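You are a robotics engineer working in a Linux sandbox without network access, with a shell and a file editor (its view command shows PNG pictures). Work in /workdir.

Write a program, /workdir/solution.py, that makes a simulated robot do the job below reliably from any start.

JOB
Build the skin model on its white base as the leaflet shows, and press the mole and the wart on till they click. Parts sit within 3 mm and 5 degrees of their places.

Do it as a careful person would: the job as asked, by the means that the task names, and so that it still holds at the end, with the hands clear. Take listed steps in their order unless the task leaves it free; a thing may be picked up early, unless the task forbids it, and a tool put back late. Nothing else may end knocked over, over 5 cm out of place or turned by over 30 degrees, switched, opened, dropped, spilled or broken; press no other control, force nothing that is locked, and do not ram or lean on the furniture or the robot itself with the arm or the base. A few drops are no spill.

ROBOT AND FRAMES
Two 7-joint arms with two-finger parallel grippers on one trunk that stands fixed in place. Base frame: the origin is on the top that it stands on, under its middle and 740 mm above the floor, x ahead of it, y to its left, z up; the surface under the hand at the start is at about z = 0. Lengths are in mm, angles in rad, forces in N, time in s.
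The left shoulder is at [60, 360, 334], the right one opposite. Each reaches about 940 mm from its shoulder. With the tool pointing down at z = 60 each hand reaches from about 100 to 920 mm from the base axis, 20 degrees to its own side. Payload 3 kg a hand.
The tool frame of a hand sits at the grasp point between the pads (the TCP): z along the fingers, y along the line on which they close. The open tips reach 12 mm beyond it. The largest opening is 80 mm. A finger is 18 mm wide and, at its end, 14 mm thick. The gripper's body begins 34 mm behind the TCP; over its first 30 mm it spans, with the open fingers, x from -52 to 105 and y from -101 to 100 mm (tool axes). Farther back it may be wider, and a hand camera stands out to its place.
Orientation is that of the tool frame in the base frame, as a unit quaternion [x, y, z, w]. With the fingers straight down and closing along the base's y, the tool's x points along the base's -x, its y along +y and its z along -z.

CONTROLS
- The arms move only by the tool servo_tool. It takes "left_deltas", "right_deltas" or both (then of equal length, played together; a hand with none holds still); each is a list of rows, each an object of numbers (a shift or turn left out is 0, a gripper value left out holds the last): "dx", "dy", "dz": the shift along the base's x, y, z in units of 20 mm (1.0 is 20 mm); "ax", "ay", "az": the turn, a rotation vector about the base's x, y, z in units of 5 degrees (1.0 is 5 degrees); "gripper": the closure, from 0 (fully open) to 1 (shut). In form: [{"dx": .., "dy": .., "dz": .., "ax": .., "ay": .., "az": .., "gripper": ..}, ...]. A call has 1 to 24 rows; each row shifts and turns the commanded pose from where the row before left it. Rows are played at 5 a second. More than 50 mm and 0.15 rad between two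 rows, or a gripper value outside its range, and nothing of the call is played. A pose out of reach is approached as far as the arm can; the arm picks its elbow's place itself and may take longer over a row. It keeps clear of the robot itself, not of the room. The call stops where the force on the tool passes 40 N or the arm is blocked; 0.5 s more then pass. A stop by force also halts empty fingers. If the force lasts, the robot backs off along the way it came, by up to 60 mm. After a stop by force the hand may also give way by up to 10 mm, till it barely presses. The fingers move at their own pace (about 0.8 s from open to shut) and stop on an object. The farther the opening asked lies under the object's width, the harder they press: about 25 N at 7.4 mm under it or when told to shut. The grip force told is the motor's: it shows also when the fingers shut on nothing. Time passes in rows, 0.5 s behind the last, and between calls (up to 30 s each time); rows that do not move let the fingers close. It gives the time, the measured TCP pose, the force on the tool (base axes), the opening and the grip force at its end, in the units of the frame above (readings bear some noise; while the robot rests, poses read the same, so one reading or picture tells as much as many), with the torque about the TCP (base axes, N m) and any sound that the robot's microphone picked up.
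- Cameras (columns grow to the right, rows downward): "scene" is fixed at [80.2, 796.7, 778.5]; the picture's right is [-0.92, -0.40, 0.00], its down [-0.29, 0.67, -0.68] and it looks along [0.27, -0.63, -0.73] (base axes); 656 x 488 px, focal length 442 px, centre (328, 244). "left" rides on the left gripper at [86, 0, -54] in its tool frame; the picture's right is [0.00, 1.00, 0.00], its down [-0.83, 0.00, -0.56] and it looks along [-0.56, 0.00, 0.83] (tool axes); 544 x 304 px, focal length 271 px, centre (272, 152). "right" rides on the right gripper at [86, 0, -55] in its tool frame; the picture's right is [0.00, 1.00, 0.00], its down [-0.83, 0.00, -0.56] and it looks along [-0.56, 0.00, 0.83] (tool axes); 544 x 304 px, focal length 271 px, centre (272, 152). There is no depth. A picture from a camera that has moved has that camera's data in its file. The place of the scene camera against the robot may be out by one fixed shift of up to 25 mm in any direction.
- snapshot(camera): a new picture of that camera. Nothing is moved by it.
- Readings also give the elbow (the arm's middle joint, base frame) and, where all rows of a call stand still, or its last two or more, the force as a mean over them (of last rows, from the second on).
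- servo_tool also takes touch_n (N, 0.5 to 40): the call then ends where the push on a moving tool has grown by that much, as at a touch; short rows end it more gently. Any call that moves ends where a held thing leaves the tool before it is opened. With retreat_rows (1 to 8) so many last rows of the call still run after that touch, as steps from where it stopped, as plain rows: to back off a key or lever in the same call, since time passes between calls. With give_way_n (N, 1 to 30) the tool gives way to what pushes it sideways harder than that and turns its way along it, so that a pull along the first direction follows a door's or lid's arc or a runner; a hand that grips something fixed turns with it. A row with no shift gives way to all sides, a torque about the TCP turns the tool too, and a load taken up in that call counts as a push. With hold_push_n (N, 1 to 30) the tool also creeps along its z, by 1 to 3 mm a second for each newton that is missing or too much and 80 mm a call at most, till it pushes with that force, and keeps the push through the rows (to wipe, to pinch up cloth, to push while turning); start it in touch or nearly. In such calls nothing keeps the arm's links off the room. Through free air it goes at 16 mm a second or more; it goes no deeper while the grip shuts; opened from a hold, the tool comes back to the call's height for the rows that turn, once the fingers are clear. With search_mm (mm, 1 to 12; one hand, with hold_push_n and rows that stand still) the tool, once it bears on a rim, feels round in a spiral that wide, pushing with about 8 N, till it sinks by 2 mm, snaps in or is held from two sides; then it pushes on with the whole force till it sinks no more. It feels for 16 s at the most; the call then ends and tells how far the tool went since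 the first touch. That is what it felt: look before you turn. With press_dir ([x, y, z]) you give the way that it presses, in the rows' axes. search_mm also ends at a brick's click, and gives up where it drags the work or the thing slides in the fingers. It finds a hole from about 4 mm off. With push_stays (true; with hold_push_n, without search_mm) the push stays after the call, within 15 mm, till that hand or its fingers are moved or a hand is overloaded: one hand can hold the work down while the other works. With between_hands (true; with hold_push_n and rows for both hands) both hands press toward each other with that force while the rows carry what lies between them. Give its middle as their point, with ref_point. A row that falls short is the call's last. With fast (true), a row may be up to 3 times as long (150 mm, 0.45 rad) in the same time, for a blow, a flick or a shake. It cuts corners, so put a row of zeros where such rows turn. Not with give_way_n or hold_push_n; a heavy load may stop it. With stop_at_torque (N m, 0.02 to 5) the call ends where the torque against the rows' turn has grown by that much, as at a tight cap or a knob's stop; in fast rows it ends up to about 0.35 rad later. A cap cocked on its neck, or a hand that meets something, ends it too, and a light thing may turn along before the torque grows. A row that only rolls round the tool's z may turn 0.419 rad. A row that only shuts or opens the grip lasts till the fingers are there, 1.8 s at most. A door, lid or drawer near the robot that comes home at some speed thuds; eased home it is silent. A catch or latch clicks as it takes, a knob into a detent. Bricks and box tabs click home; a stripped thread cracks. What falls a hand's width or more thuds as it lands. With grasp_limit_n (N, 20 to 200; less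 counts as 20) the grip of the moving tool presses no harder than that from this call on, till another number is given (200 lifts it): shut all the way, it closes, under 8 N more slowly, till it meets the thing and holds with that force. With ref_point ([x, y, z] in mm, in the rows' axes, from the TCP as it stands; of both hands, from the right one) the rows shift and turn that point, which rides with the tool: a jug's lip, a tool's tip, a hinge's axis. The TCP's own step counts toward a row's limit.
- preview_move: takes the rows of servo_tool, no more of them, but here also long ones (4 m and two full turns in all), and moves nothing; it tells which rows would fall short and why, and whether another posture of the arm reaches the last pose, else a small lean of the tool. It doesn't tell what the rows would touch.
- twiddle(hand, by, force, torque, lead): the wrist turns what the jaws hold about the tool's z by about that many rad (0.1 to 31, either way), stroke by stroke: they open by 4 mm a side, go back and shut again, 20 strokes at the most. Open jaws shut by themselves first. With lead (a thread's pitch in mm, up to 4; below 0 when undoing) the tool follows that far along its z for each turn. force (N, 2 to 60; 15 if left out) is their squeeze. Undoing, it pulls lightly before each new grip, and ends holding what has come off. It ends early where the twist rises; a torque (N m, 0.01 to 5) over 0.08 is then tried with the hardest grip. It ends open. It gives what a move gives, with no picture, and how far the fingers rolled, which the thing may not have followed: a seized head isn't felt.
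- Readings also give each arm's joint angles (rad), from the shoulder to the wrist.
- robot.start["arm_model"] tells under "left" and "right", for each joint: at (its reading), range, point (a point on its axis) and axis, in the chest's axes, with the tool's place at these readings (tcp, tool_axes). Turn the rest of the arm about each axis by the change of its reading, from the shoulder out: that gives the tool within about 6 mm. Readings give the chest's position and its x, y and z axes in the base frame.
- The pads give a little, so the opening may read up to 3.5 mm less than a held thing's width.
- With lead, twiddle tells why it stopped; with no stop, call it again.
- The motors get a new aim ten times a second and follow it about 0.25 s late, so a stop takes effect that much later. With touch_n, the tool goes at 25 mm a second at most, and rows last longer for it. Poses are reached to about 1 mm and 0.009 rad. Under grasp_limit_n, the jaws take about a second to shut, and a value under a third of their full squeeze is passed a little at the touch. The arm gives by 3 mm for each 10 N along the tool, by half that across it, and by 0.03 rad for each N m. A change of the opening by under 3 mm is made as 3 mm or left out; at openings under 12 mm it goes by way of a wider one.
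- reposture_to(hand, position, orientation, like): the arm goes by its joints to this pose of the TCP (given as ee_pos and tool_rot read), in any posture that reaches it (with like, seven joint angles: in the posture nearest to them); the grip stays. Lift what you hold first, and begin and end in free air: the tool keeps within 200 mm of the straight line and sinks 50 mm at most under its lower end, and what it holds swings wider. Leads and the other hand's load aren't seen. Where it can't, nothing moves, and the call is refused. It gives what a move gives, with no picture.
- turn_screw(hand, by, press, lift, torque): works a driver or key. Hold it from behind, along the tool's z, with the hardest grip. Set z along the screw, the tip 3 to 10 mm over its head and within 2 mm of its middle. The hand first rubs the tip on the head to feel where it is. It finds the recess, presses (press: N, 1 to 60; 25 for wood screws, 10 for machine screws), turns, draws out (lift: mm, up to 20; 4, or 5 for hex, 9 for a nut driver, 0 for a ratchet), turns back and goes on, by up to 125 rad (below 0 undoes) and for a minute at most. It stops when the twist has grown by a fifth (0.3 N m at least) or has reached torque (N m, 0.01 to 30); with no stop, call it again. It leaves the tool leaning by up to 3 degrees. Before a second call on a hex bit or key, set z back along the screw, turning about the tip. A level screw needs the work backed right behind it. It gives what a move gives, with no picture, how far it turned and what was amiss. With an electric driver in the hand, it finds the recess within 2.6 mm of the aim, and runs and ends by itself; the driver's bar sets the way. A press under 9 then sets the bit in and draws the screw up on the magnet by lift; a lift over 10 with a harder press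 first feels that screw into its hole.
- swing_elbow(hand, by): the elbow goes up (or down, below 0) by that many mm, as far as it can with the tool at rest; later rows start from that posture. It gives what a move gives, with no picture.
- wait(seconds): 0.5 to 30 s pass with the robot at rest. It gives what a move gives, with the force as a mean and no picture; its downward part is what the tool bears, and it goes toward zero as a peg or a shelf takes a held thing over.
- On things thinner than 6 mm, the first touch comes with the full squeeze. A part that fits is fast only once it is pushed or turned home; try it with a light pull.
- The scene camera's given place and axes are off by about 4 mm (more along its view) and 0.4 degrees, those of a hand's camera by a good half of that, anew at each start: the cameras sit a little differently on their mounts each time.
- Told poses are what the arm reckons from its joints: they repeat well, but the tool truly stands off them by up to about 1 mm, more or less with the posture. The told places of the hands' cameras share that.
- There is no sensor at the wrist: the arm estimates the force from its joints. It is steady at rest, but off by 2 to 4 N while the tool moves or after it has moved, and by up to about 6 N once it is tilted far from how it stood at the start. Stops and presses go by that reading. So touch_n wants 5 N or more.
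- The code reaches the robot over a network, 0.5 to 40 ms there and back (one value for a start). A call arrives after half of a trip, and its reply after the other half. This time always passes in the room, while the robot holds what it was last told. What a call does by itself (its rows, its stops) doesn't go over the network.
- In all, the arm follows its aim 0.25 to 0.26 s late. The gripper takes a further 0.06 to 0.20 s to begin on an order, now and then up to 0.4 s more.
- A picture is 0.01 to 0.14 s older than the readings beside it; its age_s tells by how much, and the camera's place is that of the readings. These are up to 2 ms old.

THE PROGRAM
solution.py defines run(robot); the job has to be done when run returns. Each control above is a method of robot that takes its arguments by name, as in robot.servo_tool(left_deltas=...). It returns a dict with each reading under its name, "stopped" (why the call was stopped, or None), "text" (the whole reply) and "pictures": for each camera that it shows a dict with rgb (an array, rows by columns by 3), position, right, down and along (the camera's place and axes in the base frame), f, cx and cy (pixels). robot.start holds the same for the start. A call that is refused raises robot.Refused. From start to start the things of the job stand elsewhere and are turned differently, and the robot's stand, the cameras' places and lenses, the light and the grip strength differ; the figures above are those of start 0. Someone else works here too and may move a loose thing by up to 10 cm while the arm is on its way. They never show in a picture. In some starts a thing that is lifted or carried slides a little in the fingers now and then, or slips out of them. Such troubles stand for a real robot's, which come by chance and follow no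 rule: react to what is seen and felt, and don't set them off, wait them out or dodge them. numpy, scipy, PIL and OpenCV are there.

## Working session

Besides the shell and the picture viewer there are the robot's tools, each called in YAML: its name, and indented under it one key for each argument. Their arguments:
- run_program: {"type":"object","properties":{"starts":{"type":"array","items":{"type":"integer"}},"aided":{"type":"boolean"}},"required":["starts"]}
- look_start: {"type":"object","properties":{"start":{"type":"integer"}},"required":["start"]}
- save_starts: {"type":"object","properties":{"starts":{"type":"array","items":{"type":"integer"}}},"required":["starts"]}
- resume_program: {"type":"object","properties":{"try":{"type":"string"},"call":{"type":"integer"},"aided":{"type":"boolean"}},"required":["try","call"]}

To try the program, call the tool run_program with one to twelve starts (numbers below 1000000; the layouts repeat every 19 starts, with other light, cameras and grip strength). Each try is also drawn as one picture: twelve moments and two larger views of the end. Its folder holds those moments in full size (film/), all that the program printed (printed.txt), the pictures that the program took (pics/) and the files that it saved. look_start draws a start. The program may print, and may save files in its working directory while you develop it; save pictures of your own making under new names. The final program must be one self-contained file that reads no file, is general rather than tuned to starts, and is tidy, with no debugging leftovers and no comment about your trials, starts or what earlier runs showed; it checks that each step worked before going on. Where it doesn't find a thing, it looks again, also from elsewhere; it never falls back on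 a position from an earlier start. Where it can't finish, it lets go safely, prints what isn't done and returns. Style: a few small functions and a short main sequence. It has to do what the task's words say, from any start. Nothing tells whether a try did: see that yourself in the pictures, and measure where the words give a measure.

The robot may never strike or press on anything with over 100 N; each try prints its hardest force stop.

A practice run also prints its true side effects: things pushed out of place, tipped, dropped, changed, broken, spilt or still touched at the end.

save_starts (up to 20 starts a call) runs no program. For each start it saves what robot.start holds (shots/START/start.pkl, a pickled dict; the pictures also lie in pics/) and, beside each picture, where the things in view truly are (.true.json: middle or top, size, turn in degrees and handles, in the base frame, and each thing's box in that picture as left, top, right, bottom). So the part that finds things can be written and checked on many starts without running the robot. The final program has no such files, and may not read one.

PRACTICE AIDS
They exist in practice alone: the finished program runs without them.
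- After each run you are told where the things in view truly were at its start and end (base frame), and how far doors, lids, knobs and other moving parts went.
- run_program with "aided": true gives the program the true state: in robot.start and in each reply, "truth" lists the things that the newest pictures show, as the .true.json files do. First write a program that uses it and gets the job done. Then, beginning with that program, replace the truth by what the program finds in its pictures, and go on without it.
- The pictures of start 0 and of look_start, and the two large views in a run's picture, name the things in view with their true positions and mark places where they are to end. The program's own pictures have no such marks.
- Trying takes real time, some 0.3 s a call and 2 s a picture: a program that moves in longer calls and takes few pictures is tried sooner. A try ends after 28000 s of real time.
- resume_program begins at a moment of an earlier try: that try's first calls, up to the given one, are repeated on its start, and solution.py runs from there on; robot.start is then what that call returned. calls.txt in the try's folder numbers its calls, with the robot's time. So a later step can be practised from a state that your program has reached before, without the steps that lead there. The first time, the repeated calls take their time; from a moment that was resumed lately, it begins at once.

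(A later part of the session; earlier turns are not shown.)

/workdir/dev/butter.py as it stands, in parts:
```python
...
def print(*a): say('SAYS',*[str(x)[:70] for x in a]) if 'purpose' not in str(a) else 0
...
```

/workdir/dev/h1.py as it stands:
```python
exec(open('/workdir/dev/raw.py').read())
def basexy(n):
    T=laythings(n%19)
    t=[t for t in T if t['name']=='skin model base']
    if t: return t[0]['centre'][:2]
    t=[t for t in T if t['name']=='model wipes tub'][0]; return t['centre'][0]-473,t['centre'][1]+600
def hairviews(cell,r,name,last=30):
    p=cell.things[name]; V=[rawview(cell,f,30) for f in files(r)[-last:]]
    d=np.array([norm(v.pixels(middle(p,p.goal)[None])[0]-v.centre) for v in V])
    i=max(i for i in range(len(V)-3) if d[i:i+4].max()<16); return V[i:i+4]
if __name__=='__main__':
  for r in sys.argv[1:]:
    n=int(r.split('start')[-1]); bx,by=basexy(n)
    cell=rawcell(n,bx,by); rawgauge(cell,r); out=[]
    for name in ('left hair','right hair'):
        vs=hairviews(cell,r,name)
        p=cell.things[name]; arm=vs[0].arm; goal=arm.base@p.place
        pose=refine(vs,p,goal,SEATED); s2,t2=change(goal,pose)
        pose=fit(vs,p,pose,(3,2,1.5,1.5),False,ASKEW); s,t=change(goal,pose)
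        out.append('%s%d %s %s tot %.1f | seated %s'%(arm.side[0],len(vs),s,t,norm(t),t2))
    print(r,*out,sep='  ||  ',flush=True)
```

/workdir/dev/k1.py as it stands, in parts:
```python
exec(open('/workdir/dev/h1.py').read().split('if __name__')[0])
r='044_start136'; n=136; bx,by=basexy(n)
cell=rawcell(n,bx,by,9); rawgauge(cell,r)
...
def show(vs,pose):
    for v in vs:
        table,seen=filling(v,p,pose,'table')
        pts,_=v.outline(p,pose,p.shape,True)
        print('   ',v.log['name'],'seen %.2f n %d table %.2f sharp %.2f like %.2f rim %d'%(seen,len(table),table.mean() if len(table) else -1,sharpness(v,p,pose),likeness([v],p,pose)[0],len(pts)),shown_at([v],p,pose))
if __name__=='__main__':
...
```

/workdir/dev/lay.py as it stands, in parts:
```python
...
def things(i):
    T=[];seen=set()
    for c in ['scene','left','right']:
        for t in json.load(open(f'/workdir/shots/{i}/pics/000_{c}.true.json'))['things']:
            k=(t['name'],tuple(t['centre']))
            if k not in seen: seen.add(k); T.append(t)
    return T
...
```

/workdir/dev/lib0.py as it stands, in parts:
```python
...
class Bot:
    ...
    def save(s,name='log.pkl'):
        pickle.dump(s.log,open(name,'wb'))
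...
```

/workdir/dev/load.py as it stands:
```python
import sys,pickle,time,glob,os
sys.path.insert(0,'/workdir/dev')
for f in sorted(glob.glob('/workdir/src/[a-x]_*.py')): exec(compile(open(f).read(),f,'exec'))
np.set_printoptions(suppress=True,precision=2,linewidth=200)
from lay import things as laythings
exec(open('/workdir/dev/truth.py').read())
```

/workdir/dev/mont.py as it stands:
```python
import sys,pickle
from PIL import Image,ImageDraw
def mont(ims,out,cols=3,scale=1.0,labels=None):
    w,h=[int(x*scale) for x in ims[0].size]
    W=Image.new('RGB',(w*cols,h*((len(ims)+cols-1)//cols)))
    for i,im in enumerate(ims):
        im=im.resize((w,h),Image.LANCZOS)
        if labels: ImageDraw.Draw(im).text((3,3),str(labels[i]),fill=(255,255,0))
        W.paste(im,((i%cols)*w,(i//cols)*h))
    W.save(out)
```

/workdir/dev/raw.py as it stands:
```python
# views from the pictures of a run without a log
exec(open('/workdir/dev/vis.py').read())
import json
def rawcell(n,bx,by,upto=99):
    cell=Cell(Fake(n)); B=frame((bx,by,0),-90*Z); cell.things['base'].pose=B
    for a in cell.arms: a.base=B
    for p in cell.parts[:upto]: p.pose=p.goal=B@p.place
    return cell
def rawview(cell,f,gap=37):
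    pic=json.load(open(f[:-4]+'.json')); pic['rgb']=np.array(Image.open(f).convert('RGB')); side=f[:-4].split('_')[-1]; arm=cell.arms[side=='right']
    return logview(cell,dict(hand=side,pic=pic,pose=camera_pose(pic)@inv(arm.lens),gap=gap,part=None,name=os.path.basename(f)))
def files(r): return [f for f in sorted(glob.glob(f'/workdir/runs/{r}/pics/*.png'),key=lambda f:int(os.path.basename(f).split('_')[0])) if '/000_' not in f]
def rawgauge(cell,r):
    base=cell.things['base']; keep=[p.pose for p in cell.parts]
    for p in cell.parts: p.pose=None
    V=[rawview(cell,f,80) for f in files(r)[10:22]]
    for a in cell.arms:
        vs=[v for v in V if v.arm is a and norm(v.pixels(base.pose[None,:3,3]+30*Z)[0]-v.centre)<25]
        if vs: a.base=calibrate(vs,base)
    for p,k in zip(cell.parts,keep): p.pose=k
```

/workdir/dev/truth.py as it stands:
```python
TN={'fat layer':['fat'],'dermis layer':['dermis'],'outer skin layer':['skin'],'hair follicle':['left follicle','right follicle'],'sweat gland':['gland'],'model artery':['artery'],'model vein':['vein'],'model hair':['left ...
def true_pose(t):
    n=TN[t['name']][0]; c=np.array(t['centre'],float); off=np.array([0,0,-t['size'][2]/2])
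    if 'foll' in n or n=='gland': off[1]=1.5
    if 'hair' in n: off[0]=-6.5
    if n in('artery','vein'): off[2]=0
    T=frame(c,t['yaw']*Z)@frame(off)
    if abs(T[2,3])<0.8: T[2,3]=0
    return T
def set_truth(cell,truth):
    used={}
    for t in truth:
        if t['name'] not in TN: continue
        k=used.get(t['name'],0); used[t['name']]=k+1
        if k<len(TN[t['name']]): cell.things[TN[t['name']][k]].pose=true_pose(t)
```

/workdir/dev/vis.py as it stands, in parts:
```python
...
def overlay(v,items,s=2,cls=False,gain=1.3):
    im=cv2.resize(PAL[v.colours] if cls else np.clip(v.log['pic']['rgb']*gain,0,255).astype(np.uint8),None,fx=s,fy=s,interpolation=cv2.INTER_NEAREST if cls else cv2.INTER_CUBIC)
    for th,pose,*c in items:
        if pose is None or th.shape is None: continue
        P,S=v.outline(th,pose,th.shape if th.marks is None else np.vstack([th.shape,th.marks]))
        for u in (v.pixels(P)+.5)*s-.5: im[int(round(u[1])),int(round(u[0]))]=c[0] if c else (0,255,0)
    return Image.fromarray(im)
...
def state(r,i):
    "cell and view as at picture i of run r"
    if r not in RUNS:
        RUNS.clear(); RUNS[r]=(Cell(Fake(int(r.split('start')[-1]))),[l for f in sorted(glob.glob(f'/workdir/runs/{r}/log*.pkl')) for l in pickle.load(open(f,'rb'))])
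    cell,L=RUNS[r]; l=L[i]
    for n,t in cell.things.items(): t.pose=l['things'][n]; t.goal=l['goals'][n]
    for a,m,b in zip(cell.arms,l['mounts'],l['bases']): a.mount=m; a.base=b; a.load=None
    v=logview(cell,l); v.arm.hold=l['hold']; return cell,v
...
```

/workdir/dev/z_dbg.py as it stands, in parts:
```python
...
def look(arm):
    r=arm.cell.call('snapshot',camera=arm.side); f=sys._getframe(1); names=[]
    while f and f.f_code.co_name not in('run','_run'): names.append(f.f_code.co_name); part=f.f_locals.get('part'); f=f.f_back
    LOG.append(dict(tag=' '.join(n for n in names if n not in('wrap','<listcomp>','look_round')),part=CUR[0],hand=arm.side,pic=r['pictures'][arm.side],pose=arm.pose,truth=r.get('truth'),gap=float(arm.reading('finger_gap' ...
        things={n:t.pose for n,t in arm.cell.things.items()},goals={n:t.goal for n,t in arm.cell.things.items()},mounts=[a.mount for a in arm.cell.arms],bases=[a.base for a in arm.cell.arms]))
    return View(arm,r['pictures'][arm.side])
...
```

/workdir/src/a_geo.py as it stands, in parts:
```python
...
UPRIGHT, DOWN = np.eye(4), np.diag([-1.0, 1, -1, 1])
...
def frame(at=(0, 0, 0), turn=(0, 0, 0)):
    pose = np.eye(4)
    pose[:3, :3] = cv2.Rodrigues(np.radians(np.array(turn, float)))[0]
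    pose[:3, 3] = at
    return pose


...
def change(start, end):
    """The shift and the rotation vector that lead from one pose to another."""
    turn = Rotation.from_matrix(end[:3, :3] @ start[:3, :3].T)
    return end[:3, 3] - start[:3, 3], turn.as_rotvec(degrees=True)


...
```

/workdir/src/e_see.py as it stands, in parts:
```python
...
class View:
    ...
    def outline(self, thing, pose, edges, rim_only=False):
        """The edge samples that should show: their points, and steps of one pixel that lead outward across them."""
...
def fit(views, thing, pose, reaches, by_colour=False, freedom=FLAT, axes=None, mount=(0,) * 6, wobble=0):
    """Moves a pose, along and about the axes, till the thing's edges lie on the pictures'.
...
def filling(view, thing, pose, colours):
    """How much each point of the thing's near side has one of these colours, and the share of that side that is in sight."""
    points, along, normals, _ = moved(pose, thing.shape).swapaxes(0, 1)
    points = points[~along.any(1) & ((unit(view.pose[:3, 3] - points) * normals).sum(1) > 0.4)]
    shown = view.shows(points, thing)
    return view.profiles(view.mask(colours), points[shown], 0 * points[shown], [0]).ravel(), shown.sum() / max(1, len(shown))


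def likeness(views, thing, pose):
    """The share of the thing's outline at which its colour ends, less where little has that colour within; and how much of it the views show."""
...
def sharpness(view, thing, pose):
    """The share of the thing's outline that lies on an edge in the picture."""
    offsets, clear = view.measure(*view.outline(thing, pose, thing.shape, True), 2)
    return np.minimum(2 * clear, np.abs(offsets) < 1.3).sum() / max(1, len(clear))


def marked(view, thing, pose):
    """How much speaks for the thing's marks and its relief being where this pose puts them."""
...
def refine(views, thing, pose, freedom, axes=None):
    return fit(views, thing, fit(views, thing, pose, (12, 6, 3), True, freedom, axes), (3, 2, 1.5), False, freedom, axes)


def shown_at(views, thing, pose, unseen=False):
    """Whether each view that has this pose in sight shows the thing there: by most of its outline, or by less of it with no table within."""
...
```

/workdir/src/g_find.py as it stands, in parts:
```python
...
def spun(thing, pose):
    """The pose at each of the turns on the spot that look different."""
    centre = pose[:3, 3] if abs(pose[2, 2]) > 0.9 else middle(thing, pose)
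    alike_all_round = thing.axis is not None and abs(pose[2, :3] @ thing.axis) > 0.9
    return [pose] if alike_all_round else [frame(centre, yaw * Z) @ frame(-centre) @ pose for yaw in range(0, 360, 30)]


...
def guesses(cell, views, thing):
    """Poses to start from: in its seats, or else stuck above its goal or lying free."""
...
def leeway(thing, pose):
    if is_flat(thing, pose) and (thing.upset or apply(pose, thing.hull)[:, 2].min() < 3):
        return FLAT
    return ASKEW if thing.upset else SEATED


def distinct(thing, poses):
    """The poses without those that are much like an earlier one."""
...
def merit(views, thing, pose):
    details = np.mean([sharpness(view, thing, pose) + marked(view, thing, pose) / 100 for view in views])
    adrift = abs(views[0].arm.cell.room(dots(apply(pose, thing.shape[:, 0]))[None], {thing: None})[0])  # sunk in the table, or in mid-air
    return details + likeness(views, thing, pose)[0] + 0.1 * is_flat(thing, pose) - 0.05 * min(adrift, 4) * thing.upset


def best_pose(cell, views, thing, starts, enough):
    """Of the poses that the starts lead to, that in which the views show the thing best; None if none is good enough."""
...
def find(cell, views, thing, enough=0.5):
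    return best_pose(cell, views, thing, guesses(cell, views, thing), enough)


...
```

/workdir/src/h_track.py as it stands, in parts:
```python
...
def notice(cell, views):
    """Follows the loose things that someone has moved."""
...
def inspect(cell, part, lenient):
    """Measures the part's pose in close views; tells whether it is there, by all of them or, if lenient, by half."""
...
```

```bash
cd /workdir && cat > dev/k2.py <<'E'
exec(open('/workdir/dev/h1.py').read().split('if __name__')[0])
r='044_start136'; n=136; bx,by=basexy(n)
cell=rawcell(n,bx,by,0); rawgauge(cell,r)
F={int(os.path.basename(f).split('_')[0]):f for f in files(r)}
print([os.path.basename(f)[:-4] for f in files(r)[:30]])
V0=[rawview(cell,f,80) for f in files(r)[:22]]
for nm in ('leaflet','tub','rest'):
    t=cell.things[nm]; t.pose=find(cell,V0[:10 if nm=='leaflet' else 20],t); print(nm,change(UPRIGHT,t.pose))
rest=cell.things['rest']; p=cell.things['right hair']
rest.pose=best_pose(cell,V0,rest,spun(rest,rest.pose),0); print(change(UPRIGHT,rest.pose))
for t in cell.parts:
    t.pose=find(cell,V0,t); print(t.name,change(UPRIGHT,t.pose) if t.pose is not None else None)
B=cell.things['base'].pose
for t in cell.parts[:9]: t.pose=t.goal=B@t.place
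A=[rawview(cell,F[i],58) for i in (587,590,592,595)]
globals()['look_round']=lambda *a,**k: A
print(inspect(cell,p,False), change(UPRIGHT,p.pose), change(UPRIGHT,rest.pose))
def show(vs,pose):
    for v in vs:
        table,seen=filling(v,p,pose,'table')
        pts,_=v.outline(p,pose,p.shape,True)
        print('   ',v.log['name'],'seen %.2f n %d table %.2f sharp %.2f like %.2f rim %d'%(seen,len(table),table.mean() if len(table) else -1,sharpness(v,p,pose),likeness([v],p,pose)[0],len(pts)),shown_at([v],p,pose))
show(A,p.pose)
p.upset=True
D=[rawview(cell,F[i],58) for i in (597,599,602)]
notice(cell,D); p.pose=find(cell,D,p); print(change(UPRIGHT,p.pose))
A=[rawview(cell,F[i],58) for i in (605,607,609,611)]
print(inspect(cell,p,False), change(UPRIGHT,p.pose), change(UPRIGHT,rest.pose)); show(A,p.pose); print(merit(A,p,p.pose))
D=[rawview(cell,F[i],58) for i in (613,616,619)]
notice(cell,D); p.pose=find(cell,D,p); print(change(UPRIGHT,p.pose)); show(D,p.pose); print(merit(D,p,p.pose))
E
python3 dev/k2.py; cat dev/z_dbg.py dev/mk.sh
```

```text
['010_left', '012_left', '015_left', '018_left', '020_left', '028_right', '030_right', '033_right', '037_right', '040_right', '044_right', '046_right', '049_right', '052_right', '055_right', '061_left', '064_left', '066_left', '069_left', '072_left', '079_right', '082_right', '086_right', '088_right', '093_right', '095_right', '100_right', '102_right', '104_right', '107_right']
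leaflet (array([659.14, -11.83,   0.  ]), array([ -0.  ,  -0.  , -92.05]))
tub (array([ 746.94, -550.2 ,   -0.  ]), array([ 0.  ,  0.  , -0.01]))
rest (array([ 480.43, -288.09,    0.  ]), array([ -0.  ,  -0.  , -93.11]))
(array([ 480.24, -287.89,    0.  ]), array([ -0.  ,  -0.  , -92.38]))
fat (array([243.02, 261.02,   0.  ]), array([0.  , 0.  , 1.21]))
artery (array([ 482.29, -221.75,   20.31]), array([ -1.52,   1.48, -91.85]))
vein (array([ 480.63, -266.87,   20.21]), array([ -0.19,   0.19, -91.98]))
dermis (array([ 481.02, -463.09,    0.  ]), array([  0.  ,   0.  , -33.24]))
left follicle (array([ 407.62, -282.07,    0.  ]), array([  0.  ,   0.  , 112.16]))
gland (array([366.41, 371.35,   0.  ]), array([  0. ,   0. , -14.3]))
right follicle (array([385.57, 551.45,   0.  ]), array([  0.  ,   0.  , 144.14]))
skin (array([421.26, 256.99,   0.  ]), array([  0. ,   0. , -82.9]))
left hair (array([ 476.43, -358.09,    7.61]), array([  0.75,   1.81, -37.16]))
right hair (array([ 477.9 , -312.9 ,    8.41]), array([  2.66,   2.24, -28.82]))
mole (array([354.61, 234.07,  -0.  ]), array([ 0.,  0., -0.]))
wart (array([424.33, -86.92,  -0.  ]), array([0., 0., 0.]))
True (array([ 477.77, -315.83,    8.6 ]), array([  0.45,   1.34, -32.76])) (array([ 480.24, -287.89,    0.  ]), array([ -0.  ,  -0.  , -92.38]))
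    587_left.png seen 0.86 n 426 table 0.07 sharp 1.00 like 1.00 rim 121 True
    590_left.png seen 0.86 n 416 table 0.06 sharp 0.99 like 1.00 rim 103 True
    592_left.png seen 0.89 n 345 table 0.04 sharp 0.97 like 1.00 rim 147 True
    595_left.png seen 1.00 n 20 table 0.00 sharp 0.75 like 0.62 rim 500 True
(array([ 478.27, -316.03,    8.5 ]), array([  0.72,   1.1 , -30.97]))
True (array([ 478.12, -315.85,    8.28]), array([  0.54,   1.19, -32.77])) (array([ 480.24, -287.89,    0.  ]), array([ -0.  ,  -0.  , -92.38]))
    605_left.png seen 0.86 n 397 table 0.06 sharp 0.99 like 1.00 rim 105 True
    607_left.png seen 0.86 n 413 table 0.04 sharp 1.00 like 1.00 rim 116 True
    609_left.png seen 1.00 n 21 table 0.00 sharp 0.72 like 0.70 rim 515 True
    611_left.png seen 0.85 n 412 table 0.05 sharp 1.00 like 1.00 rim 122 True
1.7497821262666395
(array([ 478.36, -315.42,    8.64]), array([  1.15,   1.31, -31.82]))
    613_left.png seen 0.86 n 428 table 0.14 sharp 1.00 like 0.98 rim 100 True
    616_left.png seen 0.85 n 412 table 0.06 sharp 1.00 like 1.00 rim 137 True
    619_left.png seen 1.00 n 29 table 0.00 sharp 0.88 like 0.68 rim 417 True
1.75197089976127

import pickle,sys,time,traceback
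np.set_printoptions(suppress=True,precision=1,linewidth=200)
LOG=[]; TR=[[]]; CELL=[None]; DBG=[]
def say(*a): DBG.append('%4.0f #%d c%d '%(CELL[0].now['t'],len(LOG)-1,NC[0])+' '.join(str(x) for x in a))
NC=[0]
_call=Cell.call
def call(s,control,**k):
    CELL[0]=s
    try: r=_call(s,control,**k)
    except s.robot.Refused as e: say('refused',control,str(e)[:80]); raise
    finally: NC[0]+=1
    if r.get('truth'): TR[0]=r['truth']
    if r.get('heard'): say('heard',r['heard'])
    if r.get('stopped'): say('stop',sys._getframe(3).f_code.co_name,r['stopped'][:110],[ (a.pose[:3,3],a.reading('force')) for a in s.arms if a.side+'_deltas' in k or k.get('hand')==a.side])
    return r
Cell.call=call
def look(arm):
    r=arm.cell.call('snapshot',camera=arm.side); f=sys._getframe(1); names=[]
    while f and f.f_code.co_name not in('run','_run'): names.append(f.f_code.co_name); part=f.f_locals.get('part'); f=f.f_back
    LOG.append(dict(tag=' '.join(n for n in names if n not in('wrap','<listcomp>','look_round')),part=CUR[0],hand=arm.side,pic=r['pictures'][arm.side],pose=arm.pose,truth=r.get('truth'),gap=float(arm.reading('finger_gap')),hold=arm.hold if arm.load else None,q=arm.joints,
        things={n:t.pose for n,t in arm.cell.things.items()},goals={n:t.goal for n,t in arm.cell.things.items()},mounts=[a.mount for a in arm.cell.arms],bases=[a.base for a in arm.cell.arms]))
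    return View(arm,r['pictures'][arm.side])
Arm.look=look; CUR=['']
def terr(th,pose,truth=None):
    c=[t for t in truth or TR[0] if t['name'] in TN and th.name in TN[t['name']]]
    if not c or pose is None: return '-'
    t=min(c,key=lambda t:norm(t['centre']-middle(th,pose))); T=true_pose(t)
    d=apply(pose,(th.hull.min(0)+th.hull.max(0))[None]/2)[0]-t['centre']; y=change(T,pose)[1][2] if t['tilt']<20 else 0
    if th.name in('base','rest','leaflet'): d=(pose@inv(T)@np.r_[t['centre'],1])[:3]-t['centre']
    if th.name in('artery','vein'): y=(np.degrees(np.arctan2(pose[1,1],pose[0,1])-np.arctan2(T[1,1],T[0,1]))+90)%180-90
    if th.name in('mole','wart','tub'): y=0
    return 'err %s tilt %s/%.0f'%(np.r_[d,y],t['tilt'],np.degrees(np.arccos(np.clip(pose[2,2],-1,1))))
def hook(name,after):
    f=globals()[name]
    def wrap(*a,**k):
        try: r=f(*a,**k)
        except Trouble as e: say('TROUBLE in',name,e); raise
        after(r,*a); return r
    globals()[name]=wrap
tl=lambda T:np.degrees(np.arccos(np.clip(-T[2,2],-1,1)))*np.sign(T[2,0])
def _survey(r,cell):
    seen=list({(t['name'],tuple(t['centre'])):t for l in LOG for t in l['truth'] or []}.values())
    for n,t in cell.things.items():
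        if n!='wall': say('survey',n,None if t.pose is None else t.pose[:3,3],terr(t,t.pose,seen))
    for a in cell.arms: say('gauge',a.side,terr(cell.things['base'],a.base,seen),'mount',*change(UPRIGHT,a.mount))
hook('survey',_survey)
hook('inspect',lambda r,cell,p:say('inspect',p.name,r,middle(p,p.pose),*(['up',p.pose[2,:3]] if p.upset else []),terr(p,p.pose),*(('off goal',*change(p.goal,p.pose)) if p.goal is not None else ())))
hook('confirm',lambda r,arm,p:say('  confirm',terr(p,r)))
hook('check_hold',lambda r,arm:say('  hold',terr(arm.load,arm.pose@arm.hold),'gap',arm.reading('finger_gap'),'slid',*change(arm.first_hold,arm.hold)))
hook('choose_drag',lambda r,cell,p:say('DRAG',p.name,r[0].side,r[2][:3,3],'tilt %d'%tl(r[2]),r[3]))
hook('choose',lambda w,cell,p:say('choose',p.name,None) if w is None else say('choose',p.name,w.arm.side,'%.1f'%w.cost,w.grip.pose[:3,3],'tilt %d>%d'%(tl(p.pose@w.grip.pose),tl(w.target@w.grip.pose)),'tight'*(w.spread<10),'' if w.final else 'RELAY %s up %s'%(w.target[:3,3],w.target[2,:3])))
hook('lower',lambda r,arm,seat,*a:say('  lower',r,'%.1f'%(arm.pose[2,3]-seat),arm.reading('force')))
hook('press',lambda r,arm:say('  press',arm.cell.clicked,arm.reading('force'),'grip',arm.reading('gripper_force')))
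for n in ('pick','put','locate'): hook(n,lambda *a:0)
_install=install
def install(cell,part,*a): CUR[0]=part.name; _install(cell,part,*a); say('DONE',part.name)
_run=run
def run(robot):
    t0=time.process_time()
    try: _run(robot)
    except Exception: print(traceback.format_exc()[-600:])
    finally:
        say('end cpu %.0f'%(time.process_time()-t0)); open('dbg.txt','w').write('\n'.join(DBG)+'\n'); [pickle.dump(LOG[i:i+60],open('log%03d.pkl'%i,'wb')) for i in range(0,len(LOG),60)]
#!/bin/bash
# usage: mk.sh extra files...
cd /workdir; cat src/[a-x]_*.py "$@" > solution.py; python -m py_compile solution.py && rm -rf __pycache__
```

```bash
cd /workdir && bash dev/mk.sh dev/truth.py dev/z_dbg.py && wc -l solution.py
```

```text
1512 solution.py
```

run_program:
  starts: [136,130]
  aided: true

```text
start 136: the program ran to its end; ended at 983 s after 612 calls; force stops 0; side effects: none; picture: runs/045_start136/film.png
truly, at the start (base frame, mm): fat layer middle [243.0, 261.0, 15.0], turned 1.0 degrees; dermis layer middle [480.0, -462.0, 22.0], turned -33.0 degrees; outer skin layer middle [420.0, 257.0, 7.0], turned -83.0 degrees; hair follicle middle [409.0, -281.0, 17.0], turned 113.0 degrees; sweat gland middle [365.0, 370.0, 17.0], turned -13.0 degrees; model artery middle [482.0, -221.0, 20.0], turned -92.0 degrees; model vein middle [480.0, -266.0, 20.0], turned -92.0 degrees; model hair middle [485.0, -319.0, 56.0], turned -32.0 degrees; model hair middle [483.0, -363.0, 56.0], turned -32.0 degrees; model mole middle [354.0, 234.0, 8.0], turned -73.0 degrees; model wart middle [423.0, -86.0, 8.0], turned 145.0 degrees; leaflet middle [657.0, -11.0, 133.0], turned -92.0 degrees; model parts rest middle [480.0, -287.0, 16.0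], turned -92.0 degrees; model wipes tub middle [749.0, -550.0, 70.0], turned -102.0 degrees; skin model base middle [276.0, 50.0, 58.0], turned -90.0 degrees
truly, at the end (base frame, mm): fat layer middle [284.0, 51.0, 33.0], turned -90.0 degrees; dermis layer middle [284.0, 50.0, 70.0], turned -90.0 degrees; outer skin layer middle [284.0, 50.0, 99.0], turned -90.0 degrees; model hair middle [273.0, 3.0, 114.0], turned -90.0 degrees; model hair middle [273.0, 83.0, 114.0], turned -90.0 degrees; model mole middle [294.0, 118.0, 115.0], turned -122.0 degrees; model wart middle [294.0, -18.0, 115.0], turned 145.0 degrees
Once more, as the mole has moved.

start 130: the program ran to its end; ended at 1526 s after 919 calls; force stops 0; side effects: none; picture: runs/045_start130/film.png
truly, at the start (base frame, mm): fat layer middle [400.0, 607.0, 15.0], turned 105.0 degrees; dermis layer middle [142.0, 62.0, 22.0], turned -125.0 degrees; outer skin layer middle [35.0, 553.0, 7.0], turned -111.0 degrees; hair follicle middle [273.0, 538.0, 17.0], turned 32.0 degrees; sweat gland middle [371.0, 400.0, 17.0], turned 74.0 degrees; model artery middle [330.0, 65.0, 20.0], turned -86.0 degrees; model vein middle [333.0, 20.0, 20.0], turned -86.0 degrees; model hair middle [344.0, -33.0, 56.0], turned -25.0 degrees; model hair middle [347.0, -77.0, 56.0], turned -25.0 degrees; model mole middle [326.0, 604.0, 8.0], turned -22.0 degrees; model wart middle [315.0, 181.0, 8.0], turned -154.0 degrees; model parts rest middle [335.0, -1.0, 16.0], turned -86.0 degrees; skin model base middle [226.0, 300.0, 58.0], turned -90.0 degrees; leaflet middle [621.0, 297.0, 133.0], turned -79.0 degrees
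truly, at the end (base frame, mm): fat layer middle [235.0, 300.0, 33.0], turned -90.0 degrees; dermis layer middle [234.0, 300.0, 70.0], turned -90.0 degrees; outer skin layer middle [233.0, 300.0, 99.0], turned -90.0 degrees; hair follicle middle [220.0, 340.0, 75.0], turned -90.0 degrees; sweat gland middle [220.0, 300.0, 75.0], turned -91.0 degrees; model hair middle [221.0, 252.0, 114.0], turned -91.0 degrees; model hair middle [221.0, 333.0, 114.0], turned -88.0 degrees; model mole middle [244.0, 368.0, 115.0], turned -67.0 degrees; model wart middle [244.0, 232.0, 115.0], turned -169.0 degrees
Once more, as no hand gets at the artery.
```

```bash
cd /workdir && bash dev/mk.sh && cat > dev/k3.py <<'E'
exec(open('/workdir/dev/vis.py').read())
for r in sys.argv[1:]:
    L=[l for f in sorted(glob.glob(f'/workdir/runs/{r}/log*.pkl')) for l in pickle.load(open(f,'rb'))]
    print(r,len(L)); prev={}
    for i,l in enumerate(L):
        for n,P in l['things'].items():
            if P is None: continue
            if n in prev and n!=l['part'] and n!=L[i-1]['part']:
                s,t=change(prev[n],P)
                if norm(s)>1 or norm(t)>2: print(' ',i,l['part'],l['tag'],n,s,t)
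            prev[n]=P
E
python3 dev/k3.py 045_start136 045_start130; grep -v "confirm\|hold\|lower\|press\|survey\|heard" runs/045_start130/dbg.txt | cut -c1-200 | head -40;  grep "False" runs/045_start13*/dbg.txt | cut -c1-200
```

```text
045_start136 157
  15  gauge survey base [-1.64 -1.2   0.16] [0.03 0.01 0.15]
  104 left hair confirm pick install install rest [-1.48  0.68  0.  ] [0.   0.   0.83]
  113 right hair inspect locate install install rest [ 4.63 -4.32  0.  ] [ 0.    0.   -0.15]
  117 right hair confirm pick install install rest [-5.14  4.49  0.  ] [  -0.     -0.   -179.72]
045_start130 213
  15  gauge survey base [  2.74 -19.89   0.12] [0.01 0.08 1.46]
  41 fat confirm pick install install left hair [-2.6  -2.1   0.43] [-1.57  1.04 -2.85]
  41 fat confirm pick install install right hair [-1.16  0.45 -0.39] [-0.05  0.1  -5.13]
 186 #31 c103 gauge left err [-0.1  0.2 -0.1  0.1] tilt 0/0 mount [-1.4  2.8 -0.7] [-0.4  0.2 -0.2]
 186 #31 c103 gauge right err [-0.7 -0.1  0.1  0. ] tilt 0/0 mount [ 0.4 -1.3  3.7] [ 0.1  0.2 -0.1]
 202 #33 c110 inspect fat True [400.7 606.7  15. ] err [ 0.7 -0.3  0.   0.1] tilt 0/0
 202 #33 c110 choose fat left 6.8 [ 0.  0. 26.] tilt 0>0  RELAY [500. -50.   0.] up [0. 0. 1.]
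 261 #40 c144 inspect fat True [501.2 -50.   15. ] err [-0.8 -0.   0.   0. ] tilt 0/0
 261 #40 c144 choose fat right 5.0 [20.  0. 26.] tilt -11>-12  
 324 #47 c178 inspect fat True [232.8 300.   33.6] err [-1.2 -0.   0.6 -0.2] tilt 0/0 off goal [-0.4  0.1  0.5] [-0.2 -0.3 -0.2]
 324 #47 c178 DONE fat
 331 #49 c182 inspect artery True [329.6  64.2  19.1] err [-0.4 -0.8 -0.9  0.4] tilt 9/1
 331 #49 c182 choose artery right 9.7 [ -0. -10.   9.] tilt 46>45  
 386 #56 c215 inspect artery True [232.6 317.   46. ] err [ 0.6 -3.  -2.  10.4] tilt 9/2 off goal [-0.7 -2.9 -2.1] [-0.1  1.6 10.4]
 386 #56 c215 choose artery None
 386 #56 c215 TROUBLE in choose_drag no hand gets at the artery
 400 #58 c221 inspect artery True [232.3 319.9  45.7] err [ 0.3 -0.1 -2.3 -0.6] tilt 9/2 off goal [-1.   0.  -2.5] [-0.   1.8 -0.7]
 400 #58 c221 DONE artery
 407 #60 c226 inspect vein True [333.   19.5  19.7] err [-0.  -0.5 -0.3  0.7] tilt 9/1
 407 #60 c226 choose vein right 7.1 [4.1 0.  9.1] tilt 23>-12  
 449 #67 c257 inspect vein True [234.2 280.4  47.1] err [-0.8  0.4 -0.9 -0.7] tilt 45/36 off goal [ 0.8  0.5 -1.1] [ 0.  -1.7 -0.8]
 449 #67 c257 DONE vein
 457 #69 c263 inspect artery True [232.3 320.   45.6] err [ 0.3 -0.  -2.4  0.3] tilt 9/0 off goal [-1.   0.1 -2.5] [-0.   0.3  0.2]
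 457 #69 c263 DONE artery
 466 #71 c269 inspect dermis True [141.4  62.1  22. ] err [-0.6  0.1  0.  -0.4] tilt 0/0
 466 #71 c269 choose dermis right 7.6 [-20.   0.  34.] tilt 0>0  RELAY [ 500. -100.    0.] up [0. 0. 1.]
 524 #78 c300 inspect dermis True [ 500.1 -100.2   22. ] err [-0.9 -0.2  0.   0.1] tilt 0/0
 524 #78 c300 choose dermis right 5.5 [20.  0. 42.] tilt 11>12  
 621 #87 c348 inspect dermis True [233.9 300.2  70.6] err [-1.1  0.2  0.6  0.1] tilt 0/0 off goal [0.6 0.3 0.5] [-0.1  0.   0. ]
 621 #87 c348 DONE dermis
 636 #89 c357 inspect left follicle True [271.8 539.5  17. ] err [-0.4  0.1  0.  -0.4] tilt 0/0
 636 #89 c357 choose left follicle left 8.1 [ 0.  0. 35.] tilt 24>24  RELAY [400. 250.   0.] up [ 0. -0.  1.]
 679 #96 c387 inspect left follicle True [399.7 249.6  17. ] err [ 0.5 -0.3  0.   1.1] tilt 0/0
 679 #96 c387 choose left follicle right 4.4 [ 0.  0. 38.] tilt -11>-12  
 731 #103 c422 inspect left follicle True [221.8 340.6  75.5] err [-0.8  0.6  0.5  0.3] tilt 0/0 off goal [0.3 1.1 0.4] [0.2 0.2 0.2]
 731 #103 c422 DONE left follicle
 741 #105 c426 inspect gland True [368.6 399.8  17. ] err [-0.8 -0.7  0.  -0.2] tilt 0/0
 741 #105 c426 choose gland left 6.1 [ 0.  0. 35.] tilt 24>24  RELAY [400. 350.   0.] up [0. 0. 1.]
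 796 #112 c461 inspect gland True [399.5 350.5  17. ] err [-0.9 -0.5  0.   0. ] tilt 0/0
 796 #112 c461 choose gland right 3.9 [ 0.  0. 38.] tilt 0>0  
 852 #119 c498 inspect gland True [222.6 299.6  74.9] err [ 0.9 -0.4 -0.1  0.8] tilt 0/0 off goal [ 1.  -0.2 -0.2] [ 0.   0.  -0.3]
 852 #119 c498 DONE gland
 868 #121 c508 inspect right follicle True [ 125.4 -182.4   17. ] err [ 0.9 -0.7  0.  -0.6] tilt 0/0
runs/045_start130/dbg.txt: 564 #83 c322   lower False 13.1 [-0.5 -0.4 -1.5]
runs/045_start130/dbg.txt: 586 #84 c332   lower False 12.7 [ 0.1 -0.4 -1.3]
runs/045_start136/dbg.txt: 803 #131 c483 inspect mole False [259.4 221.5   9.4] err [ 0.4 -0.5  0.   0. ] tilt 0/0
runs/045_start136/dbg.txt: 867 #141 c530   press False [-3.7  0.8  8.7] grip 31.0
```

```bash
cd /workdir && cat > dev/k4.py <<'E'
exec(open('/workdir/dev/vis.py').read())
r='045_start136'; ims=[]
for grp in (range(100,104),range(109,113),range(113,117)):
    V=[state(r,i)[1] for i in grp]; cell=V[0].arm.cell; rest=cell.things['rest']
    print([ (v.log['part'],v.log['tag'][:8]) for v in V],change(UPRIGHT,rest.pose))
    for v in V:
        table,seen=filling(v,rest,rest.pose,'table')
        print('   seen %.2f n %d table %.2f sharp %.2f like %.2f marked %.1f'%(seen,len(table),table.mean() if len(table) else -1,sharpness(v,rest,rest.pose),likeness([v],rest,rest.pose)[0],marked(v,rest,rest.pose)),shown_at([v],rest,rest.pose))
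        ims.append(overlay(v,[(rest,rest.pose)],1))
    G=guesses(cell,V,rest); print(len(G),[tuple(np.round(np.r_[g[:2,3],change(UPRIGHT,g)[1][2]]).astype(int).tolist()) for g in G])
    p=find(cell,V,rest,0.7); print('find',None if p is None else change(UPRIGHT,p))
W=Image.new('RGB',(544*3,304*4))
for i,im in enumerate(ims): W.paste(im,(544*(i//4),304*(i%4)))
W.save('/tmp/m.png')
E
python3 dev/k4.py
```

```text
[('left hair', 'inspect '), ('left hair', 'inspect '), ('left hair', 'inspect '), ('left hair', 'inspect ')] (array([ 480.89, -287.97,    0.  ]), array([ -0.  ,  -0.  , -92.98]))
   seen 0.97 n 68 table 0.23 sharp 0.62 like 0.54 marked 58.8 False
   seen 0.70 n 42 table 0.05 sharp 0.53 like 0.90 marked 37.1 True
   seen 0.98 n 49 table 0.00 sharp 0.55 like 0.89 marked 34.9 True
   seen 0.64 n 32 table 0.00 sharp 0.54 like 0.92 marked 38.3 True
57 [(478, -286, 0), (478, -286, 30), (478, -286, 60), (478, -286, 90), (478, -286, 120), (478, -286, 150), (478, -286, 180), (478, -286, -150), (478, -286, -120), (478, -286, -60), (478, -286, -30), (477, -312, 0), (477, -312, 30), (477, -312, 60), (477, -312, 90), (477, -312, 120), (477, -312, 150), (477, -312, 180), (477, -312, -150), (477, -312, -120), (477, -312, -90), (477, -312, -60), (477, -312, -30), (479, -279, 0), (479, -279, 30), (479, -279, 90), (479, -279, 120), (479, -279, 150), (479, -279, 180), (479, -279, -150), (479, -279, -120), (479, -279, -90), (479, -279, -60), (479, -279, -30), (478, -308, 0), (478, -308, 30), (478, -308, 60), (478, -308, 90), (478, -308, 120), (478, -308, 150), (478, -308, 180), (478, -308, -150), (478, -308, -120), (478, -308, -60), (478, -308, -30), (451, -681, 0), (451, -681, 30), (451, -681, 60), (451, -681, 90), (451, -681, 120), (451, -681, 150), (451, -681, 180), (451, -681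, -150), (451, -681, -120), (451, -681, -90), (451, -681, -60), (451, -681, -30)]
find (array([ 479.41, -287.29,    0.  ]), array([ -0.  ,  -0.  , -92.15]))
[('left hair', 'inspect '), ('left hair', 'inspect '), ('left hair', 'inspect '), ('left hair', 'inspect ')] (array([ 479.41, -287.29,    0.  ]), array([ -0.  ,  -0.  , -92.15]))
   seen 0.00 n 0 table -1.00 sharp 0.00 like 0.00 marked 0.0 False
   seen 0.00 n 0 table -1.00 sharp 0.00 like 0.00 marked 0.0 False
   seen 1.00 n 68 table 0.37 sharp 0.58 like 0.61 marked 52.1 False
   seen 1.00 n 35 table 0.18 sharp 0.53 like 0.80 marked 40.9 True
13 [(493, -312, 0), (493, -312, 90), (493, -312, 120), (493, -312, 180), (493, -312, -150), (493, -312, -90), (487, -296, 0), (487, -296, 60), (487, -296, 150), (487, -296, 180), (487, -296, -150), (487, -296, -60), (487, -296, -30)]
find (array([ 484.05, -291.61,    0.  ]), array([ -0. ,  -0. , -92.3]))
[('right hair', 'inspect '), ('right hair', 'inspect '), ('right hair', 'inspect '), ('right hair', 'inspect ')] (array([ 484.05, -291.61,    0.  ]), array([ -0. ,  -0. , -92.3]))
   seen 0.94 n 47 table 0.00 sharp 0.49 like 0.11 marked -40.8 True
   seen 0.97 n 63 table 0.00 sharp 0.43 like 0.28 marked -62.0 True
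   seen 0.98 n 49 table 0.00 sharp 0.36 like 0.03 marked -42.4 False
   seen 0.94 n 47 table 0.00 sharp 0.56 like 0.13 marked -24.4 True
33 [(481, -276, 0), (481, -276, 30), (481, -276, 90), (481, -276, 120), (481, -276, 150), (481, -276, 180), (481, -276, -150), (481, -276, -120), (481, -276, -60), (481, -276, -30), (478, -302, 0), (478, -302, 90), (478, -302, 120), (478, -302, 180), (478, -302, -150), (480, -277, 0), (480, -277, 30), (480, -277, 60), (480, -277, 90), (480, -277, 120), (480, -277, 150), (480, -277, 180), (480, -277, -150), (480, -277, -120), (480, -277, -60), (480, -277, -30), (479, -294, 0), (479, -294, 30), (479, -294, 90), (479, -294, 150), (479, -294, 180), (479, -294, -150), (479, -294, -30)]
find (array([ 478.9 , -287.12,    0.  ]), array([ 0.  ,  0.  , 87.98]))
```

View /tmp/m.png

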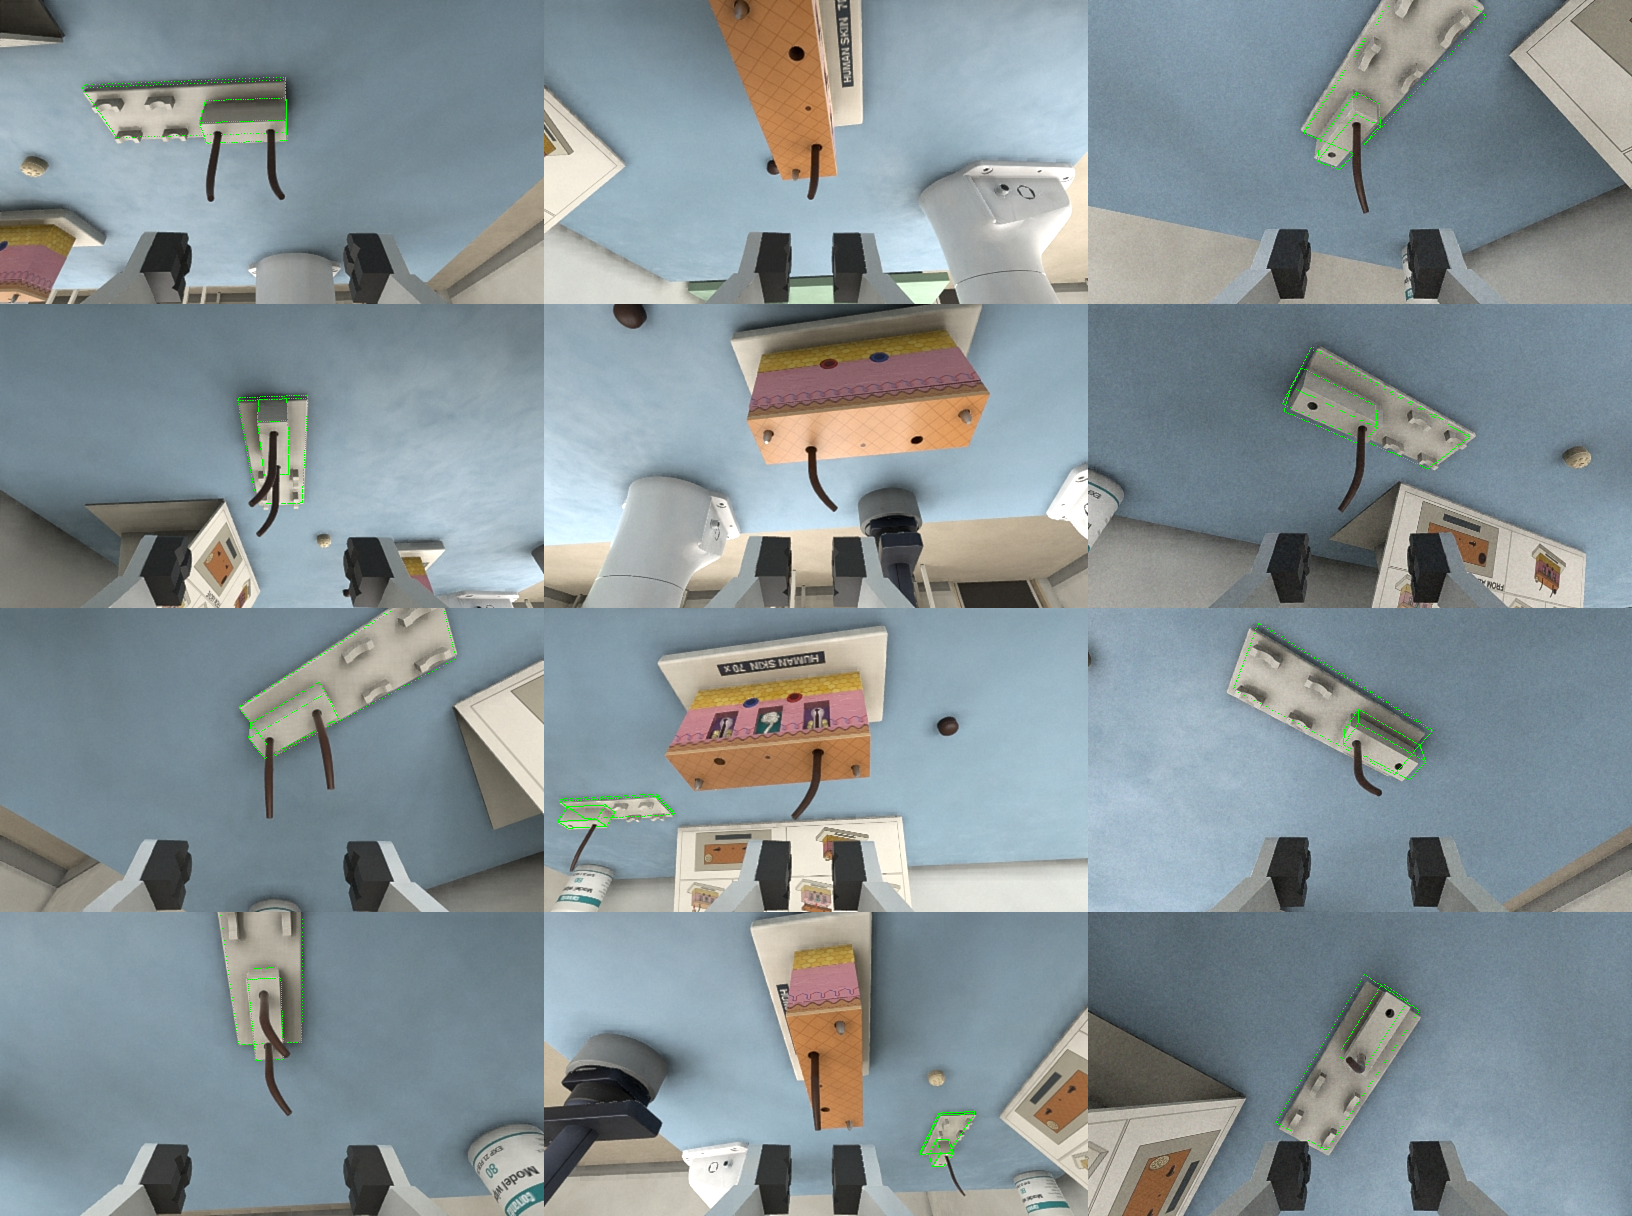

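```bash
cd /workdir && cat > dev/k5.py <<'E'
exec(open('/workdir/dev/vis.py').read())
r='045_start130'; ims=[]
V=[state(r,i)[1] for i in (55,56)]; cell=V[0].arm.cell; p=cell.things['artery']
starts=[p.pose] + [p.goal @ frame(slide * Y) for slide in p.slides]
for s in distinct(p,starts):
    a=fit(V,p,s,(10,5,3),True,leeway(p,s)); b=refine(V,p,a,leeway(p,a))
    print(change(p.goal,s)[0],*change(p.goal,a),np.round(likeness(V,p,a),2).tolist(),*change(p.goal,b),'%.2f'%merit(V,p,b),[round(sharpness(v,p,b),2) for v in V],round(likeness(V,p,b)[0],2))
pose=best_pose(cell,V,p,starts,0.35)
print('goal',merit(V,p,p.goal))
W=Image.new('RGB',(1200,800))
for i,v in enumerate(V):
  for j in (0,1): W.paste(overlay(v,[(p,pose),(p,p.goal,(255,255,255))],4,cls=j).crop((1088-300,608-200,1088+300,608+200)),(600*j,400*i))
W.save('/tmp/m.png')
E
python3 dev/k5.py
```

```text
[0. 0. 0.] [-1.07 -4.45 -0.67] [0.24 0.27 7.5 ] [0.62, 2.0] [-0.87 -2.87 -1.57] [ 0.11  0.86 11.46] 1.41 [np.float32(0.88), np.float32(0.78)] 0.59
[ 8.    0.01 -0.01] [12.91 -4.06 -0.2 ] [ 0.13 -0.09  6.2 ] [0.17, 2.0] [ 7.17 -6.32 -0.22] [0.13 0.04 3.28] 0.95 [np.float32(0.6), np.float32(0.75)] 0.17
[-8.   -0.01  0.01] [-0.76 -3.6  -1.18] [0.05 0.81 7.8 ] [0.65, 1.97] [-0.71 -2.88 -2.1 ] [-0.12  1.56 10.38] 1.53 [np.float32(0.96), np.float32(0.71)] 0.69
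[16.    0.01 -0.02] [20.37 -0.66 -0.64] [ 0.03 -0.03 -0.78] [0.13, 2.0] [26.61  0.79 -0.93] [ 0.07 -0.02 -0.76] 0.64 [np.float32(0.37), np.float32(0.55)] 0.08
[-16.    -0.01   0.02] [-16.26  -0.34  -0.38] [ 0.11  0.46 -1.01] [0.17, 2.0] [-16.62  -7.05  -0.39] [0.1  0.51 1.5 ] 0.54 [np.float32(0.33), np.float32(0.52)] 0.12
[24.    0.02 -0.03] [25.86 -0.92 -0.44] [-0.   -0.14 -1.54] [0.09, 2.0] [35.62  0.18 -0.84] [ 0.01 -0.26 -2.31] 0.49 [np.float32(0.34), np.float32(0.36)] 0.04
[-24.    -0.02   0.03] [-23.3   -0.35  -0.12] [ 0.    0.19 -0.63] [0.12, 2.0] [-23.04   1.04  -0.55] [ 0.19  0.61 -0.42] 0.70 [np.float32(0.72), np.float32(0.44)] 0.12
goal 1.1910830804279873
```

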